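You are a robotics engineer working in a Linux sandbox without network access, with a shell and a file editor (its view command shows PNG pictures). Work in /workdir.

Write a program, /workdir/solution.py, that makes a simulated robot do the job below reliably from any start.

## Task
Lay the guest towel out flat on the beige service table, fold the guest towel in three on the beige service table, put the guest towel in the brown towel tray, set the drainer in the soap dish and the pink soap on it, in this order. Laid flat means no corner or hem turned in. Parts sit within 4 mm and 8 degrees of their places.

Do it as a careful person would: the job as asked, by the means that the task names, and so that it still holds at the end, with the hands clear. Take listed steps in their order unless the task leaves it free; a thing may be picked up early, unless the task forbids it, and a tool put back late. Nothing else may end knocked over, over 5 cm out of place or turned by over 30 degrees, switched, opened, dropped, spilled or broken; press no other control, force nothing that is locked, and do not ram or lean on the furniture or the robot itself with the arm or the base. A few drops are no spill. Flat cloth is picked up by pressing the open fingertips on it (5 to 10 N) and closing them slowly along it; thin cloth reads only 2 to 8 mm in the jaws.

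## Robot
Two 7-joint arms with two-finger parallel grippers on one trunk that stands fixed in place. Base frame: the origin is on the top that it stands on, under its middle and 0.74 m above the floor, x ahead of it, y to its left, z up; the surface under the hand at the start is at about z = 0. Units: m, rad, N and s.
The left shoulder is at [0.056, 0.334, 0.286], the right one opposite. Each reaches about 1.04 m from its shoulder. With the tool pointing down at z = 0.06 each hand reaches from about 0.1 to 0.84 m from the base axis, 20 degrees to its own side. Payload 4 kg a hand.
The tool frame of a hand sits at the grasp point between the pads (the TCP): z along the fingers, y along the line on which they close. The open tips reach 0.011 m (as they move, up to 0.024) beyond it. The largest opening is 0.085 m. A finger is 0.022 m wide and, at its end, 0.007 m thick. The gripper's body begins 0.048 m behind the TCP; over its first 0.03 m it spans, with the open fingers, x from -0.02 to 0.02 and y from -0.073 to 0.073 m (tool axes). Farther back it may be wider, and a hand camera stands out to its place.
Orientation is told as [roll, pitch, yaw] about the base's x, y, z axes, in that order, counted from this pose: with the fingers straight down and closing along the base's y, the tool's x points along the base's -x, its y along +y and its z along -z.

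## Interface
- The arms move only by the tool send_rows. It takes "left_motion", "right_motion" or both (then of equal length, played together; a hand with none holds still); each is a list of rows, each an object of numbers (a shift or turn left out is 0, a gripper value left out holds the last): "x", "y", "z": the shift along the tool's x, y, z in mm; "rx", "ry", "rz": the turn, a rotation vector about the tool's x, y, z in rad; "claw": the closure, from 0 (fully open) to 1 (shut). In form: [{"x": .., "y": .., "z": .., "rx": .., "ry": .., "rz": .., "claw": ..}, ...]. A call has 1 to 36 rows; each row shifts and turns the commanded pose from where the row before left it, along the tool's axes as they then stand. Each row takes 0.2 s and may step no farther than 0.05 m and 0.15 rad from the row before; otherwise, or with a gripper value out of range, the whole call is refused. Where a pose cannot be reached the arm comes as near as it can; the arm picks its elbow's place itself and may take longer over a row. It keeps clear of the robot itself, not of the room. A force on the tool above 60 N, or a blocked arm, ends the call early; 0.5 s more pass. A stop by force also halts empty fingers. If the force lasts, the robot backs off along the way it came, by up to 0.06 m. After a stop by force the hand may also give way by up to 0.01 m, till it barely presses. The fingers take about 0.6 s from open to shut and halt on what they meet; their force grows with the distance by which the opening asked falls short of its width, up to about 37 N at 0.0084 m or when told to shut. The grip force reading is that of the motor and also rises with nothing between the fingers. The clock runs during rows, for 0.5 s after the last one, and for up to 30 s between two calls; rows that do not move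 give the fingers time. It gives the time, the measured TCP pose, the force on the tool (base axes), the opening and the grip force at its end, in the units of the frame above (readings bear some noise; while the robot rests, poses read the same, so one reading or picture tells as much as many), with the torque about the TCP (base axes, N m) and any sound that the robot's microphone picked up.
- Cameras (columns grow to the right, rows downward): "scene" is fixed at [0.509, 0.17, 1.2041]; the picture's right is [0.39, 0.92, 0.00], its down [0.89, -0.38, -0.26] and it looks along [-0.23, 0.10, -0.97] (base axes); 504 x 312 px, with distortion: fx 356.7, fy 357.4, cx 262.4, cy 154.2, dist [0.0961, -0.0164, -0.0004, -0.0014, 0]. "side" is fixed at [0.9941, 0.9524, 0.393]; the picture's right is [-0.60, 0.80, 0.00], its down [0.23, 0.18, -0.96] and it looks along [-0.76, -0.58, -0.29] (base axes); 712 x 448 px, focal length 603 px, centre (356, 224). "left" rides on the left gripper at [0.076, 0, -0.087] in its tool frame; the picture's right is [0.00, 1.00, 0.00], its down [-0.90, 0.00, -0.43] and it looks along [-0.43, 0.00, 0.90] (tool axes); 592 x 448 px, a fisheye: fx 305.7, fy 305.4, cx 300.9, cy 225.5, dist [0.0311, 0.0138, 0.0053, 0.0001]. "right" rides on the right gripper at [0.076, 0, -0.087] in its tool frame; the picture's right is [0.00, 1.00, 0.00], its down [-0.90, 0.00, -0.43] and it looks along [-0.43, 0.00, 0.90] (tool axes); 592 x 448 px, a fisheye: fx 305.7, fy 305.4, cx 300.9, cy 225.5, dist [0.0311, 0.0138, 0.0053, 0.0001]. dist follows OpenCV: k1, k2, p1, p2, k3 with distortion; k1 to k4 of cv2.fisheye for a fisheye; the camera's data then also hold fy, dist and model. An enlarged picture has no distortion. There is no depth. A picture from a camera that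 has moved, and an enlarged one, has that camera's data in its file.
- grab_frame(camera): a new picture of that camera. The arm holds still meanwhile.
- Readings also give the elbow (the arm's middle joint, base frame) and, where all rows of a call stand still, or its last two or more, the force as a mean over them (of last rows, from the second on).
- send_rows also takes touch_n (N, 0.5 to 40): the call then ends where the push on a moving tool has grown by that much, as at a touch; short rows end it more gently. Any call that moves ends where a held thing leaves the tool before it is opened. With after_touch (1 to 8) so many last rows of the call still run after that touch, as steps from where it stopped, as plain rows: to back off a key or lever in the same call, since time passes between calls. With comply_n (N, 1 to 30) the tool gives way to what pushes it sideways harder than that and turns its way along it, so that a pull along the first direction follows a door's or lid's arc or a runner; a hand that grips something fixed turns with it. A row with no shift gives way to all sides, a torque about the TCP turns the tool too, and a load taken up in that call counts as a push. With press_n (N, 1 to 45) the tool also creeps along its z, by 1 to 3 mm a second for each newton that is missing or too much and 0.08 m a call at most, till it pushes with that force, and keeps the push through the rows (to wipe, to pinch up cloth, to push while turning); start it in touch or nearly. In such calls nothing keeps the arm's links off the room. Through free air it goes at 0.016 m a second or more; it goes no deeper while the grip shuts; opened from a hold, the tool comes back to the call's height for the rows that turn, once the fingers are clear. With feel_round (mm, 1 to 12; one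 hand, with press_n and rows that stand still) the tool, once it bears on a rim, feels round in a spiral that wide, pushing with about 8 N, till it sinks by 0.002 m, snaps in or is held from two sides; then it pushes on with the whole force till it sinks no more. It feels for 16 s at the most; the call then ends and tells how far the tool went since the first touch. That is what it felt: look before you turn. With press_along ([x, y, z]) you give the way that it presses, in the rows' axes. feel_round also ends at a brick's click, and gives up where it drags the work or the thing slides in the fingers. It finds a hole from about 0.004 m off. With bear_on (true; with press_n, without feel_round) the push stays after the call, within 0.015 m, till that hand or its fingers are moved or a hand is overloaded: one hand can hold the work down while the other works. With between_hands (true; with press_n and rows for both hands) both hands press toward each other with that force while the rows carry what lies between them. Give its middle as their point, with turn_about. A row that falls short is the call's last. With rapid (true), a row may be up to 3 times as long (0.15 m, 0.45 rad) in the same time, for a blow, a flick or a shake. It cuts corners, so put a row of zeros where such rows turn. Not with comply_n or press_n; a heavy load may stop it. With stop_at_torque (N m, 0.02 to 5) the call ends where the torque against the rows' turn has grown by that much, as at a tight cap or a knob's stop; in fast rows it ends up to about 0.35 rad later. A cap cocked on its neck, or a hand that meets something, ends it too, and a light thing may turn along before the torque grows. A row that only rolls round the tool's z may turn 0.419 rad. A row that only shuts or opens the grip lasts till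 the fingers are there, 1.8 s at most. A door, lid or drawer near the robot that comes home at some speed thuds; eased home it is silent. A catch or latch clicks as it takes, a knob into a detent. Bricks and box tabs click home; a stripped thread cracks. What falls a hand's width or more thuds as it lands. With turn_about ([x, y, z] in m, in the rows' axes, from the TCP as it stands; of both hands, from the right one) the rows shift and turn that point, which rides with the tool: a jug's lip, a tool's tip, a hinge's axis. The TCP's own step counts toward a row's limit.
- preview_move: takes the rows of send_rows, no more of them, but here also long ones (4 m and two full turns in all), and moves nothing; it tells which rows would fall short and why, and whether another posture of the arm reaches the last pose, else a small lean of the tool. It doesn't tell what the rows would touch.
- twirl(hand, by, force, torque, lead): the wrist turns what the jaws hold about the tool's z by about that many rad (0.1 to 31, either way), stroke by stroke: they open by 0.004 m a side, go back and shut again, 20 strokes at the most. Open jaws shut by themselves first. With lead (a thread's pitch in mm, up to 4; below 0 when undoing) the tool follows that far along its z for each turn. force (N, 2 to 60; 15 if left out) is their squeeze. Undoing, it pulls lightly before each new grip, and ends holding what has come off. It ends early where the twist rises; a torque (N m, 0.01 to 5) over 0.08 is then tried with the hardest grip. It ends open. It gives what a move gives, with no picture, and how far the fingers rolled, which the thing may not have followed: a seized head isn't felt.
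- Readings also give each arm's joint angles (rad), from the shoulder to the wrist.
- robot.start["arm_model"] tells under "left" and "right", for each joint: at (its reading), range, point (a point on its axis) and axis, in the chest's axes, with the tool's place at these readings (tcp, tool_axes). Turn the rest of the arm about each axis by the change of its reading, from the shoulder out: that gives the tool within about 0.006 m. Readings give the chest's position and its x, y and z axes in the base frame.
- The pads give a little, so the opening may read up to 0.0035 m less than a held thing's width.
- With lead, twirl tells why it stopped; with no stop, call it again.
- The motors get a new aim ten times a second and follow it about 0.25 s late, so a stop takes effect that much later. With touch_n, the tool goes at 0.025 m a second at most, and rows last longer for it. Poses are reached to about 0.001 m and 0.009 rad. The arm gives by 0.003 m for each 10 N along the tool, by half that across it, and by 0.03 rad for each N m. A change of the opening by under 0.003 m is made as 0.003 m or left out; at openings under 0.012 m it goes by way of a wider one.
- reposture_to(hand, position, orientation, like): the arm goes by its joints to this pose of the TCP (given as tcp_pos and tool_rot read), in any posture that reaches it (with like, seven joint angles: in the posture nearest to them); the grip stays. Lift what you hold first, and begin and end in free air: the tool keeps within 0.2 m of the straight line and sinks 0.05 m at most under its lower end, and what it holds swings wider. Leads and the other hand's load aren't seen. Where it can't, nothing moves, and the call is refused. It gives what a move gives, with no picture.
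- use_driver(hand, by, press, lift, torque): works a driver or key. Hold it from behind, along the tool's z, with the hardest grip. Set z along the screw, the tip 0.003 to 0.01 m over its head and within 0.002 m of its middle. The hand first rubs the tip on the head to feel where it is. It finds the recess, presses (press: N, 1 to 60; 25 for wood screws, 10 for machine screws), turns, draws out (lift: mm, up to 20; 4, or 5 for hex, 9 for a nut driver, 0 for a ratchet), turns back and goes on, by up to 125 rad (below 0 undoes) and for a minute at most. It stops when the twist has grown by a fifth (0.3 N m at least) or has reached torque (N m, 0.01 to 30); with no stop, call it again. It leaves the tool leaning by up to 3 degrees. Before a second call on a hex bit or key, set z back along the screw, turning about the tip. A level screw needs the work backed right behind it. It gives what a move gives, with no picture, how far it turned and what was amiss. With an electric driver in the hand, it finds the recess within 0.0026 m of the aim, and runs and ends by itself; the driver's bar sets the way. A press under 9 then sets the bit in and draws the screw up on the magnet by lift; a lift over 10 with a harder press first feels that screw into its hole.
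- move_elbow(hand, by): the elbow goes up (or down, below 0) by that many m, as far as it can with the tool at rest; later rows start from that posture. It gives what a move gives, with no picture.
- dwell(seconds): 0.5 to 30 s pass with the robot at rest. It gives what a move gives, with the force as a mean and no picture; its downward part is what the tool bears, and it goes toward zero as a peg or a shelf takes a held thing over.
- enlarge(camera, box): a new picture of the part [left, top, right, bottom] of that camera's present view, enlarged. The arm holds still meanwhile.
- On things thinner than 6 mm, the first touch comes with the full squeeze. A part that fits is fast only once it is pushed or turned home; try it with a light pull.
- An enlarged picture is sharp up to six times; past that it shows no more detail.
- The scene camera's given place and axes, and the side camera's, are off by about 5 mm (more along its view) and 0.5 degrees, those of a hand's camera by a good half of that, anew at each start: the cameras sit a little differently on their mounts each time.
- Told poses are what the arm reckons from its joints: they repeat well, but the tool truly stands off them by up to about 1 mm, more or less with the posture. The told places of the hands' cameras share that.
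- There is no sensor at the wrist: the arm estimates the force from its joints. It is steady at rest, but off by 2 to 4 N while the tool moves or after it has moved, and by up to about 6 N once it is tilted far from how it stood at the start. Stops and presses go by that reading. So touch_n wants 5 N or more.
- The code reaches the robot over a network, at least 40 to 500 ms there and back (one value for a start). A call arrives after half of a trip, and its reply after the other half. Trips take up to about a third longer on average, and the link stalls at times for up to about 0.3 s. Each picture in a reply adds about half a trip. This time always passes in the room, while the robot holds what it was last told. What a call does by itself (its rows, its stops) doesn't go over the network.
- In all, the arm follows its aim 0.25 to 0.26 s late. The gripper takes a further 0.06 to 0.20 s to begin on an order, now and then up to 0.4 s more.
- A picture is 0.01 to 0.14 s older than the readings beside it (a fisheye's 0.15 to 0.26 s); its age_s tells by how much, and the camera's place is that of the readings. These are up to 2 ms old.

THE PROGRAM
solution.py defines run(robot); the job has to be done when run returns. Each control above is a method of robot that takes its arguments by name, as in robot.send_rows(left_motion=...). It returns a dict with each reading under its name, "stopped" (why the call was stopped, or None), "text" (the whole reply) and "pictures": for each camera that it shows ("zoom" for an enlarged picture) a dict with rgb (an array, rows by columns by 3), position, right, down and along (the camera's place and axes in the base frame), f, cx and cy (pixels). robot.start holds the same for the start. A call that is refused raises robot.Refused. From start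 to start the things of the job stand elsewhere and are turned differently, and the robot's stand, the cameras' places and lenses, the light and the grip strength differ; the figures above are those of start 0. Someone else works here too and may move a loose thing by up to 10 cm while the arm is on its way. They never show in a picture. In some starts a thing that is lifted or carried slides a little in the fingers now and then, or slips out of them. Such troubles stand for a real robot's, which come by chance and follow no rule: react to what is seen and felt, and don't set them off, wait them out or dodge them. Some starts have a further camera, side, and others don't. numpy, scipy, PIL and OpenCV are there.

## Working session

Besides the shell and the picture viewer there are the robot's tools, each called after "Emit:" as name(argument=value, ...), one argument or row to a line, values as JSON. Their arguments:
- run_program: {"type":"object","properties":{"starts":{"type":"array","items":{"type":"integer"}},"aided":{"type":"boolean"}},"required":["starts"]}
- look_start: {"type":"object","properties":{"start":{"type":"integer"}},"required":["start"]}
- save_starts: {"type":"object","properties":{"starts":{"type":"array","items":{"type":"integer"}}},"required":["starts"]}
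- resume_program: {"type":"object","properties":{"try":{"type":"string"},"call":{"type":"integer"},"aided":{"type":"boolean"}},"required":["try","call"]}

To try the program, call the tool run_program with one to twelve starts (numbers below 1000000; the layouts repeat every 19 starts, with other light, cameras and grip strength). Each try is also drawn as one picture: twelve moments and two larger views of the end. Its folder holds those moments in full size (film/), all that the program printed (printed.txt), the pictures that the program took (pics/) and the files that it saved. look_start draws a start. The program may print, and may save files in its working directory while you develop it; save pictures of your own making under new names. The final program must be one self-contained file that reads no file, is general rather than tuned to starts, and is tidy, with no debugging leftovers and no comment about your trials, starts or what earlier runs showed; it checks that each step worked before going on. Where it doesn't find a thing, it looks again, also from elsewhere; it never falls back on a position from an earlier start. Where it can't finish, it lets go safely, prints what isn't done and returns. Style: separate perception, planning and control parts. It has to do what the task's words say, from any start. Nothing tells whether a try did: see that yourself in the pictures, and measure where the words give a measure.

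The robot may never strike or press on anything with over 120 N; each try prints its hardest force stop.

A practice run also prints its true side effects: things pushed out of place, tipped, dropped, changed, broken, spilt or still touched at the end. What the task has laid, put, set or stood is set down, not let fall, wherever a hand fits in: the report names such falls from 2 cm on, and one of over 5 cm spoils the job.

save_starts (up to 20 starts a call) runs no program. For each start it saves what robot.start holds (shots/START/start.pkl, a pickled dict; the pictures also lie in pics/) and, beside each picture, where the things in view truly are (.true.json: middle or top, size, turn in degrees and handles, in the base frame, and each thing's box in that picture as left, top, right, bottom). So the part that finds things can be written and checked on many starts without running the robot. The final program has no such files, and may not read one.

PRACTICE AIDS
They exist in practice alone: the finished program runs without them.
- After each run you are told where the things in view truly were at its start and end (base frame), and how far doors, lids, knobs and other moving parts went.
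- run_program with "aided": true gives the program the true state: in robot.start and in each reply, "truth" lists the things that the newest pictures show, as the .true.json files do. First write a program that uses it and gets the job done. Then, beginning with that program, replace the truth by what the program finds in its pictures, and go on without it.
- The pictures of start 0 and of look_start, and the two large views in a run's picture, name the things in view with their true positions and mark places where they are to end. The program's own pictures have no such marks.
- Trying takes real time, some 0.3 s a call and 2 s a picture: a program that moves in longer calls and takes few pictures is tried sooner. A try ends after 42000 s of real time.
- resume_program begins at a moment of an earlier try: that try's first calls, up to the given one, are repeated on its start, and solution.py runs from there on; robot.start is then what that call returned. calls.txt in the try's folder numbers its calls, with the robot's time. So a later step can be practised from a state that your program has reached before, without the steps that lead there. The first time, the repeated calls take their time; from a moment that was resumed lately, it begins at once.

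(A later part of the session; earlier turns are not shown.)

```bash
cd /workdir && cat src/20_kinematics.py src/30_control.py; cat dev/dbg.py
```

```text
# ======================================================================================
# Planning: the robot's body
# ======================================================================================

SHOULDER_HEIGHT, UPPER_ARM, FOREARM, WRIST_TO_TIP = 0.286, 0.421, 0.314, 0.335
CAMERA_PLACE = np.array([0.076, 0.0, -0.087 - TCP_TO_TIP])
CAMERA_AXES = np.array([[0.0, 1.0, 0.0], [-0.903, 0.0, -0.43], [-0.43, 0.0, 0.903]])

# Balls that cover a hand (from the TCP): x, y, share of the gap added to y, z and radius.
FINGER_BALLS = [(0, 0.004, 0.5, 0.010, 0.012), (0, 0.008, 0.5, -0.012, 0.015),
                (0, 0.030, 0.25, -0.040, 0.022), (0, 0.048, 0, -0.068, 0.025),
                (0.055, 0.025, 0, -0.170, 0.030)]
HAND_BALLS = np.array(
    [(x, side * y, side * share, z, r) for x, y, share, z, r in FINGER_BALLS for side in (1, -1)]
    + [(0.076, 0, 0, -0.100, 0.026), (-0.045, 0, 0, -0.100, 0.028), (0, 0, 0, -0.085, 0.040),
       (0, 0, 0, -0.130, 0.045), (0, 0, 0, -0.180, 0.048), (0, 0, 0, -0.240, 0.055),
       (0, 0, 0, -0.310, 0.060)])
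FINGER_COUNT, HAND_COUNT = 4, len(HAND_BALLS)
FOREARM_SHARES, UPPER_ARM_SHARES = np.array([0.25, 0.5, 0.75]), np.linspace(0, 0.8, 5)
BALL_RADII = np.r_[HAND_BALLS[:, 4], [0.055] * 3, [0.067] * 5]

# Balls that cover the arms' columns and the leaning pole between them: x, y, z and radius.
FIXED_BALLS = np.array(
    [(*base, z, r) for base in BASES.values()
     for z, r in ((0.03, 0.052), (0.09, 0.052), (0.15, 0.052), (0.22, 0.06), (0.286, 0.067))]
    + [(0, 0, 0.03, 0.05), (0.025, 0, 0.09, 0.04), (-0.05, 0, 0.1, 0.045)]
    + [(-0.27 * rise, 0, 0.1 + rise, 0.03) for rise in np.arange(0.04, 0.9, 0.05)])


def other(hand):
    return HANDS[1 - HANDS.index(hand)]


def easy_yaw(hand, xy):
    """The yaw that centres the wrist in its range: the camera faces away from the shoulder."""
    return bearing(np.asarray(xy) - BASES[hand]) + math.pi


def least_lean(hand, xy, z, towards=None, tilt=np.zeros(2)):
    """The lean nearest to a tilt that lets the arm reach a place with its joints off their ends.

    The fingers lean along the line `towards`, or else along the line from the shoulder.
    """
    offset = np.asarray(xy, float) - BASES[hand]
    towards = unit(offset) if towards is None else towards + 0 * offset
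    steps = np.arange(1, 24) // 2 * 0.1 * (-1.0) ** np.arange(23)
    leans = tilt[..., None, :] + steps[:, None] * towards[..., None, :]
    level, down = np.sin(norm(leans))[..., None] * unit(leans), np.cos(norm(leans))
    wrist = offset[..., None, :] - WRIST_TO_TIP * level
    out, up = norm(wrist), np.asarray(z)[..., None] + WRIST_TO_TIP * down - SHOULDER_HEIGHT
    span = np.hypot(out, up)
    bend = (span ** 2 - UPPER_ARM ** 2 + FOREARM ** 2) / (2 * span * FOREARM)
    forearm = np.arctan2(up, out) - np.arccos(np.clip(bend, -1, 1))
    straightness = np.cos(forearm) * (unit(wrist) * level).sum(-1) - np.sin(forearm) * down
    fine = (span > 0.275) & (span < 0.70) & (out > 0.13) & (straightness > math.cos(1.8))
    return tilt + steps[fine.argmax(-1)][..., None] * towards


def air_pose(hand, xy, z, yaw, gap):
    return pose(xy, z, yaw, gap, least_lean(hand, xy, z))


def ball_gaps(centres, radii, other_centres, other_radii):
    """Surface distances between two sets of balls, for a batch of placements."""
    squares = ((centres ** 2).sum(-1)[..., None] + (other_centres ** 2).sum(-1)[..., None, :]
               - 2 * centres @ np.swapaxes(other_centres, -1, -2))
    return np.sqrt(np.maximum(squares, 0)) - radii[:, None] - other_radii


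class Arm:
    """One arm's kinematics, for a batch of postures at a time."""

    def __init__(self, start, hand):
        model, chest = start["arm_model"][hand], np.array(start["chest position"])
        self.zero, self.limits = np.array(model["at"]), np.array(model["range"])
        self.points, self.axes = np.array(model["point"]) + chest, unit(np.array(model["axis"]))
        self.tool = np.array(model["tool_axes"]).T
        self.tip = np.array(model["tcp"]) + chest + TCP_TO_TIP * self.tool[:, 2]
        self.spins = np.cross(self.axes[:, None], -np.eye(3))

    def forward(self, joints):
        """The fingertips' place, the tool's axes, and a point on and the axis of each joint."""
        angles = (joints - self.zero)[..., None, None]
        turns = np.eye(3) + np.sin(angles) * self.spins + (1 - np.cos(angles)) * (self.spins @ self.spins)
        frame, point = turns[:, 0], np.broadcast_to(self.points[0], (len(joints), 3))
        points, axes = [point], [frame @ self.axes[0]]
        for i in range(1, 7):
            point = point + frame @ (self.points[i] - self.points[i - 1])
            frame = frame @ turns[:, i]
            points.append(point)
            axes.append(frame @ self.axes[i])
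        tip = point + frame @ (self.tip - self.points[6])
        return tip, frame @ self.tool, np.stack(points, 1), np.stack(axes, 1)

    def follow(self, joints, poses, rounds=2):
        """Step to the poses by the least joint motion, as the robot does; also the miss."""
        goal = tool_axes(poses)
        for _ in range(rounds):
            tip, frame, points, axes = self.forward(joints)
            twist = np.cross(frame, goal, axis=1).sum(-1) / 2
            error = np.hstack([poses[:, :3] - tip, 0.3 * twist])
            columns = np.concatenate([np.cross(axes, tip[:, None] - points), 0.3 * axes], -1)
            gram = np.swapaxes(columns, 1, 2) @ columns + 2e-5 * np.eye(6)
            joints = joints + np.clip((columns @ np.linalg.solve(gram, error[..., None]))[..., 0], -0.7, 0.7)
        return joints, norm(error)

    def balls(self, joints, gaps):
        tip, frame, points, _ = self.forward(joints)
        local = np.tile(HAND_BALLS[:, [0, 1, 3]] - (0, 0, TCP_TO_TIP), (len(joints), 1, 1))
        local[..., 1] += HAND_BALLS[:, 2] * np.reshape(gaps, (-1, 1))
        shoulder, elbow, wrist = points[:, 1:2], points[:, 3:4], points[:, 5:6]
        return np.hstack([tip[:, None] + local @ np.swapaxes(frame, 1, 2),
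                          wrist + FOREARM_SHARES[:, None] * (elbow - wrist),
                          elbow + UPPER_ARM_SHARES[:, None] * (shoulder - elbow)])


def stage(**paths):
    """Waypoints for one or both hands, as arrays of candidates by waypoints by pose."""
    return {hand: np.stack(np.broadcast_arrays(*[np.atleast_2d(p) for p in path]), 1)
            for hand, path in paths.items()}


def rows_between(start, end, step=0.045, turn=0.14):
    change = end - start
    return np.maximum(norm(change[..., :3]) / step, 1.05 * norm(change[..., 3:6]) / turn)


class Rehearsal:
    """Plays candidate paths on the arm models and rates them for reach, room and time."""

    def __init__(self, arms, joints, poses, solids, count):
        self.arms, self.solids = arms, solids
        self.joints = {h: np.tile(joints[h], (count, 1)) for h in HANDS}
        self.poses = {h: np.tile(poses[h], (count, 1)) for h in HANDS}
        self.balls = {h: arms[h].balls(self.joints[h], self.poses[h][:, GAP]) for h in HANDS}
        self.alive = np.arange(count)
        self.strain, self.rows = np.zeros(count), np.zeros(count)
        self.least_room = np.minimum(self._room(HANDS).min(1) - 0.003, 0)

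    def _room(self, hands):
        """The least room to the things on the table, and to the table and the robot."""
        things = [np.full(len(self.alive), 1.0)]
        robot = [ball_gaps(self.balls["left"], BALL_RADII, self.balls["right"], BALL_RADII).min((1, 2))]
        for hand in hands:
            balls, radii = self.balls[hand][:, :HAND_COUNT + 3], BALL_RADII[:HAND_COUNT + 3]
            robot.append(ball_gaps(balls, radii, FIXED_BALLS[:, :3], FIXED_BALLS[:, 3]).min((1, 2)))
            robot.append((balls[..., 2] - radii)[:, FINGER_COUNT:].min(1) + 0.01)
            if (balls[..., 2] - radii).min() < 0.1:
                for box in self.solids:
                    away = np.hypot(np.maximum(box.distance(balls), 0), np.maximum(balls[..., 2] - box.top, 0))
                    things.append((away - radii).min(1))
        return np.array([np.min(things, 0), np.min(robot, 0)])

    def _step(self, poses):
        fine, strain = np.ones(len(self.alive), bool), np.zeros(len(self.alive))
        for hand, target in poses.items():
            arm = self.arms[hand]
            joints, miss = arm.follow(self.joints[hand], target)
            slack = np.minimum(joints - arm.limits[:, 0], arm.limits[:, 1] - joints).min(1)
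            slack = np.minimum(slack, joints[:, 3] - 0.25)
            fine &= (miss < 0.025) & (slack > 0.03)
            strain += np.maximum(1 - slack / 0.2, 0) ** 2 + 0.15 * joints[:, 2] ** 2
            self.joints[hand], self.poses[hand] = joints, target
            self.balls[hand] = arm.balls(joints, target[:, GAP])
        things, robot = self._room(poses)
        strain += np.maximum(1 - things / 0.015, 0) ** 2 + 2 * np.maximum(1 - robot / 0.04, 0) ** 2
        self.strain = np.maximum(self.strain, strain)
        return fine & (things > self.least_room[0]) & (robot > self.least_room[1])

    def play(self, paths):
        """Play one stage; the candidates that fail in it drop out."""
        for k in range(max(path.shape[1] for path in paths.values())):
            if not len(self.alive):
                return
            starts = dict(self.poses)
            ends = {h: path[self.alive % len(path), min(k, path.shape[1] - 1)] for h, path in paths.items()}
            rows = np.max([rows_between(starts[h], ends[h]) for h in ends], 0)
            steps, fine = max(1, math.ceil(rows.max() / 1.3)), np.ones(len(self.alive), bool)
            for i in range(1, steps + 1):
                fine &= self._step({h: starts[h] + (ends[h] - starts[h]) * i / steps for h in ends})
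            self.rows += rows
            for name in ("alive", "strain", "rows"):
                setattr(self, name, getattr(self, name)[fine])
            for state in (self.joints, self.poses, self.balls):
                state.update({h: state[h][fine] for h in HANDS})

    def costs(self):
        return self.strain + 0.01 * self.rows


# ======================================================================================
# Control
# ======================================================================================

class Slip(Setback):
    """What a hand held has left it."""


class Hands:
    """Drives the hands through poses and checks that they arrive."""

    def __init__(self, robot):
        self.robot, self.reading = robot, robot.start
        self.aim = {}
        for hand in HANDS:
            wrist = self.joints(hand)[6] * (1 if hand == "right" else -1)
            self.aim[hand] = self._measured(hand, easy_yaw(hand, self.place(hand)[XY]) + wrist,
                                            min(self.opening(hand), OPEN))

    def _turn(self, hand):
        return Rotation.from_euler("xyz", self.reading[hand + "_tool_rot"]).as_matrix()

    def place(self, hand):
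        return np.array(self.reading[hand + "_tcp_pos"]) - TCP_TO_TIP * self._turn(hand)[:, 2]

    def joints(self, hand):
        return np.array(self.reading[hand + "_joint angles"])

    def opening(self, hand):
        return self.reading[hand + "_opening"]

    def holds(self, hand):
        return self.aim[hand][GAP] < self.opening(hand) - 0.001

    def _measured(self, hand, near_yaw, gap):
        turn = self._turn(hand)
        lean = unit(-turn[:2, 2]) * math.acos(min(1.0, turn[2, 2]))
        upright = turn_matrices(at_height(normal(lean), 0.0)) @ turn
        yaw = nearest_turn(bearing(upright[:2, 0]), near_yaw, 2 * math.pi)
        return pose(self.place(hand)[XY], self.place(hand)[Z], yaw, gap, lean)

    def _aim_at_measured(self, hands):
        for hand in hands:
            self.aim[hand] = self._measured(hand, self.aim[hand][YAW], self.aim[hand][GAP])

    def _call(self, name, **arguments):
        try:
            reply = getattr(self.robot, name)(**arguments)
        except self.robot.Refused as refusal:
            raise Setback(f"{name} was refused: {refusal}") from None
        if "left_tcp_pos" in reply:
            self.reading = reply
        return reply

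    @staticmethod
    def _row(start, end):
        axes, end_axes = tool_axes(start), tool_axes(end)
        shift = 1000 * axes.T @ ((end - start)[:3] - TCP_TO_TIP * (end_axes - axes)[:, 2])
        turn = Rotation.from_matrix(axes.T @ end_axes).as_rotvec()
        row = dict(zip(("x", "y", "z", "rx", "ry", "rz"), map(float, np.r_[shift, turn])))
        if abs(end[GAP] - start[GAP]) > 1e-6:
            row["claw"] = float(np.clip(1 - end[GAP] / OPEN, 0, 1))
        return row

    def _send(self, rows, **options):
        """Rows are steps, so each call counts them from where the hands are measured to be."""
        motions = {hand + "_motion": list(map(self._row, [self.aim[hand], *poses], poses))
                   for hand, poses in rows.items()}
        reply = self._call("send_rows", **motions, **options)
        for hand, poses in rows.items():
            last = poses[-1] if not reply["stopped"] else poses[norm(poses[:, :3] - self.place(hand)).argmin()]
            self.aim[hand] = self._measured(hand, last[YAW], last[GAP])
        return reply

    def _rows(self, paths, step):
        paths = {hand: np.atleast_2d(path) for hand, path in paths.items()}
        rows, starts = {hand: [] for hand in paths}, self.aim
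        for k in range(max(map(len, paths.values()))):
            ends = {hand: path[min(k, len(path) - 1)] for hand, path in paths.items()}
            count = max(1, math.ceil(max(rows_between(starts[h], ends[h], step) for h in ends) - 0.03))
            for hand in ends:
                rows[hand] += list(np.linspace(starts[hand], ends[hand], count + 1)[1:])
            starts = ends
        return {hand: np.array(poses) for hand, poses in rows.items()}

    def move(self, paths, step=0.041):
        """Pass through the waypoints, both hands in step; go on while one still holds on."""
        rows = self._rows(paths, step)
        while True:
            part = {hand: poses[:36] for hand, poses in rows.items()}
            reply = self._send(part)
            misses = np.max([norm(part[h][:, :3] - self.place(h)) for h in part], 0)
            done = len(misses)
            if "left the tool" in (reply["stopped"] or ""):
                if not any(map(self.holds, part)):
                    raise Slip("the load slipped out of the fingers")
                done = misses.argmin() + 1
            elif reply["stopped"] or misses[-1] > 0.025:
                raise Setback(reply["stopped"] or "a hand fell short")
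            if done >= max(map(len, rows.values())):
                return
            rows = self._rows({hand: poses[done:] for hand, poses in rows.items()}, 1.09 * step)

    def feel(self, ends, force=6.0):
        """Go slowly towards the poses; tell whether a force ended it."""
        rows = {hand: poses[:36] for hand, poses in self._rows(ends, 0.005).items()}
        return bool(self._send(rows, touch_n=force)["stopped"])

    def pinch(self, hands, force=6.0, stages=2):
        """Shut the fingers while their tips keep pressing down."""
        shares = np.linspace(1, 0, stages + 1)[1:]
        rows = {hand: altered(self.aim[hand], gap=self.aim[hand][GAP] * shares) for hand in hands}
        reply = self._send(rows, press_n=force, press_along=[0, 0, 1])
        if reply["stopped"]:
            raise Setback(reply["stopped"])

    def tighten(self, hands):
        """Where the fingers have stalled with a weak grip, ease them and shut them once more."""
        for _ in range(3):
            weak = [hand for hand in hands if self.reading[hand + "_grasp_force"] < 12 and self.holds(hand)]
            if weak:
                self.set_gap(weak, 0.013)
                self.set_gap(weak, 0.0)

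    def lower(self, hand, target):
        """Lower the hand till it or its load stands; returns how far above the target that is."""
        self.feel({hand: altered(target, rise=-0.01)})
        return self.place(hand)[Z] - target[Z]

    def set_gap(self, hands, gap):
        self.move({hand: altered(self.aim[hand], gap=gap) for hand in hands})

    def reposture(self, hand, target, joints):
        axes = tool_axes(target)
        reply = self._call("reposture_to", hand=hand, like=list(map(float, joints)),
                           position=(target[:3] - TCP_TO_TIP * axes[:, 2]).tolist(),
                           orientation=Rotation.from_matrix(axes @ FINGERS_DOWN).as_euler("xyz").tolist())
        self.aim[hand] = altered(target, gap=self.aim[hand][GAP])
        if reply["stopped"] or norm(target[:3] - self.place(hand)) > 0.015:
            self._aim_at_measured([hand])
            raise Setback(reply["stopped"] or "the arm did not reach its posture")

    def picture(self, camera):
        return self._call("grab_frame", camera=camera)["pictures"][camera]


import os, time, json, pickle, traceback
np.set_printoptions(precision=3, suppress=True, linewidth=170)
T0 = time.time()
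START = int(os.getcwd().split('start')[-1]) if 'start' in os.getcwd() else -1
TRUTH = {}
CALLS = [0]
LAST = {'C': np.zeros((4, 3))}
def log(*a):
    with open('log.txt', 'a') as f: print(*a, file=f)
def keep(*a):
    with open('data.pkl', 'ab') as f: pickle.dump(a, f)
def note_truth(reply):
    T = reply.get('truth') or []
    for t in (T['things'] if isinstance(T, dict) else T): TRUTH[t['name']] = t
def hook(cls, name):
    def deco(f):
        old = getattr(cls, name)
        setattr(cls, name, lambda self, *a, **k: f(old, self, *a, **k))
    return deco
@hook(Hands, '_call')
def _(old, self, name, **kw):
    reply = old(self, name, **kw); CALLS[0] += 1; note_truth(reply); return reply
@hook(Job, '__init__')
def _(old, self, robot):
    note_truth(robot.start); old(self, robot); LAST['job'] = self
def true_boxes():
    out = {}
    for n, t in TRUTH.items():
        if n=='laundry tub': out['tub']=Box(np.array(t['centre'][:2]),math.radians(t['yaw']-90),0.26,0.135,0.065)
        if n=='towel tray': out['towel tray']=Box(np.array(t['top'][:2]),math.radians(t['yaw']-90),0.35,0.23,0.022)
        if n=='soap tray': out['soap tray']=Box(np.array(t['centre'][:2]),math.radians(t['yaw']),0.26,0.14,0.012)
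        for a,b in (('soap dish','dish'),('soap drainer','drainer'),('guest soap','soap')):
            if n==a: out[b]=Box(np.array(t['centre'][:2]),math.radians(t['yaw']),*SIZES[b][:2],t.get('foot_top_z',[0,0.004+SIZES[b][2]])[1])
    return out
def err(box, name):
    t = true_boxes().get(name)
    if t is None or box is None: return None
    return f"err mm {(box.centre-t.centre)*1e3} deg {math.degrees(nearest_turn(box.angle-t.angle,0)):.1f} top {(box.top-t.top)*1e3:.1f}"
def top_picture(view, centre, half=0.3, res=0.0015):
    n = int(2*half/res); X, Y = np.meshgrid(centre[0]+half-res*np.arange(n), centre[1]+half-res*np.arange(n), indexing='ij')
    im = view.sample(view.rgb, np.stack([X, Y, 0*X+0.005], -1))[..., ::-1].astype(np.uint8).copy()
    return im, lambda p: (int(round((centre[1]+half-p[1])/res)), int(round((centre[0]+half-p[0])/res)))
def save_top():
    cv2.imwrite(f"top_{LAST['n']:02d}.jpg", LAST['im'])
_find_box0 = find_box
def find_box(view, name, shape, reach):
    box, match = _find_box0(view, name, shape, reach)
    log(f"   find [{CALLS[0]}] {name} h {view.place[2]:.2f} match {match:.2f}", box.centre, err(box, name)); keep('find', CALLS[0], name, (shape.centre, shape.angle, shape.top), reach, dict(TRUTH))
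    return box, match
@hook(Lookout, 'locate')
def _(old, self, name):
    b = old(self, name); log(f"LOCATE [{CALLS[0]}] {name}", b.centre, err(b, name)); return b
@hook(Lookout, 'inspect')
def _(old, self, hand, name):
    b = old(self, hand, name); log(f"INSPECT [{CALLS[0]}] t={self.hands.reading['t']} {name}", err(b, name), self.camera_errors); return b
@hook(Lookout, 'see_towel')
def _(old, self, *a):
    o = old(self, *a); t = TRUTH.get('guest towel', {}); C = np.array(t.get('own_corners', np.zeros((4,3)))); LAST['C'] = C; W = LAST['job'].towel
    log(f"[{CALLS[0]}] t={self.hands.reading['t']} wall={time.time()-T0:.0f} folds {W.folds} area {o.area:.4f} box {o.box.length:.3f}x{o.box.width:.3f}", 'open', t.get('lies_open'), 'top', t.get('top_z'), 'sides', norm(C-np.roll(C,-1,0)), 'cz', C[:,2], 'FLAT' if o.is_flat() else '', {k: round(float(self.things[k].distance(o.points).min()), 3) for k in STANDING} if o.is_flat() else '')
    LAST['im'], LAST['px'] = top_picture(o.view, o.box.centre); LAST['n'] = LAST.get('n', -1)+1
    for k, c in enumerate(C):
        if t: cv2.circle(LAST['im'], LAST['px'](c), 3, (0,0,255), -1); cv2.putText(LAST['im'], str(k), LAST['px'](c+[0.005,-0.005,0]), 0, 0.45, (0,0,255), 1)
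    cv2.putText(LAST['im'], f"s{START} #{CALLS[0]} f{W.folds} {t.get('lies_open','')} {o.box.length:.3f}x{o.box.width:.3f}", (4,16), 0, 0.55, (0,0,0), 2)
    keep('see', CALLS[0], LAST['n'], t, W.last_held, o.points, W.folds, W.inward)
    if not W.folds:
        for tip in o.tips():
            cv2.putText(LAST['im'], f"{tip.crispness:.1f}"[1:], LAST['px'](tip.place-0.02*tip.inward+[-0.006,0.01]), 0, 0.5, (255,0,0), 2)
    save_top(); return o
@hook(TowelWork, '_is_neat')
def _(old, self, towel):
    r = old(self, towel); box = towel.rectangle(self.inward); flap = towel.flap_length(self.inward)
    log(f"     NEAT {r} folds {self.folds} L {box.length:.3f} W {box.width:.3f} dev {np.abs(box.distance(towel.points)).max():.3f} flap {flap} leeway {self.leeway} tray {self.things['towel tray'].distance(towel.points).max():.3f}")
    return r
@hook(TowelWork, '_take_hold')
def _(old, self, towel, grips, plan):
    for x in grips: cv2.line(LAST['im'], LAST['px'](x.spot-x.gap/2*normal(heading(x.along))), LAST['px'](x.spot+x.gap/2*normal(heading(x.along))), (255,0,255) if 'pull' in plan else (0,255,255), 2)
    save_top(); log('     take', 'corner dist', [norm(LAST['C'][:, :2]-x.spot).min().round(3).item() for x in grips], {h[0]: (p[0,:6], plan['carry'][h][-1,:6]) for h, p in plan['touch'].items()})
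    plan = old(self, towel, grips, plan)
    log('     lifted', [(self.hands.opening(h), self.hands.reading[h+'_grasp_force']) for h in plan['touch']]); return plan
for _name in ('_fold', '_spread', '_stow', '_bring_within_reach'):
    @hook(TowelWork, _name)
    def _(old, self, *a, _name=_name):
        log('  >', _name, f'[{CALLS[0]}]'); return old(self, *a)
@hook(SoapWork, '_transfer')
def _(old, self, name, place, **k):
    log('  > transfer', name, k, f'[{CALLS[0]}]'); old(self, name, place, **k)
@hook(SoapWork, '_grip')
def _(old, self, name, plan):
    h = self.hand; log('     grip plan', plan['touch'][h][0], 'put', plan['put'][h][0]); old(self, name, plan)
    log('     gripped', self.hands.opening(h), self.hands.reading[h+'_grasp_force'], (self.hands.place(h)-plan['touch'][h][0,:3])*1e3)
@hook(Hands, 'lower')
def _(old, self, hand, target):
    r = old(self, hand, target); log(f'     lower [{CALLS[0]}] {hand} {r:.4f}', self.reading['stopped'], self.reading[hand+'_wrist_force']); return r
@hook(Hands, 'pinch')
def _(old, self, hands, *a, **k):
    z = [round(float(self.place(h)[Z]),4) for h in hands]; t = self.reading['t']; old(self, hands, *a, **k)
    log(f'     pinch [{CALLS[0]}] touch z', *z, 'dt', round(self.reading['t']-t,1), [(float(self.place(h)[Z].round(4)), self.opening(h), self.reading[h+'_grasp_force']) for h in hands])
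@hook(Hands, 'feel')
def _(old, self, ends, *a, **k):
    d = norm(self.place('left')-self.place('right')); r = old(self, ends, *a, **k)
    if min(np.atleast_2d(p)[-1][Z] for p in ends.values()) > 0.1:
        log(f'     pull [{CALLS[0]}] {d:.3f} ->', norm(self.place('left')-self.place('right')).round(3), self.reading['stopped'], [(self.opening(h), self.reading[h+'_wrist_force']) for h in HANDS])
    return r
@hook(Hands, '_send')
def _(old, self, rows, **k):
    op = {h: (self.opening(h), self.reading[h+'_grasp_force']) for h in rows if self.aim[h][GAP] == 0 and rows[h][-1][GAP] > 0}
    if op: log(f'     release [{CALLS[0]}]', op)
    r = old(self, rows, **k); miss = max(norm(p[-1][:3]-self.place(h)) for h, p in rows.items())
    if not k and (r['stopped'] or miss > 0.004): log(f'     !! [{CALLS[0]}] miss {miss:.3f}', r['stopped'], {h: (p[-1], self.opening(h), self.reading[h+'_wrist_force']) for h, p in rows.items()}, r['text'][:160].replace('\n', ' | '))
    return r
@hook(Hands, 'tighten')
def _(old, self, hands):
    c = CALLS[0]; t = self.reading['t']; old(self, hands)
    if CALLS[0] > c: log('     tighten calls', CALLS[0]-c, 'dt', round(self.reading['t']-t,1), [(self.opening(h), self.reading[h+'_grasp_force']) for h in hands])
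@hook(Job, 'let_go')
def _(old, self):
    log(f'LETGO [{CALLS[0]}]', traceback.format_exc().strip().split('\n')[-1], {h: self.hands.opening(h) for h in HANDS}); old(self)
    B = true_boxes()
    if all(k in B for k in SMALL): log('  STATE', {a: ((B[a].centre-B[b].centre)*1e3, round(math.degrees(nearest_turn(B[a].angle-B[b].angle,0)),1), B[a].top) for a, b in (('drainer','dish'),('soap','drainer'))}, 'wall', round(time.time()-T0), 'cpu', round(time.process_time()))
```

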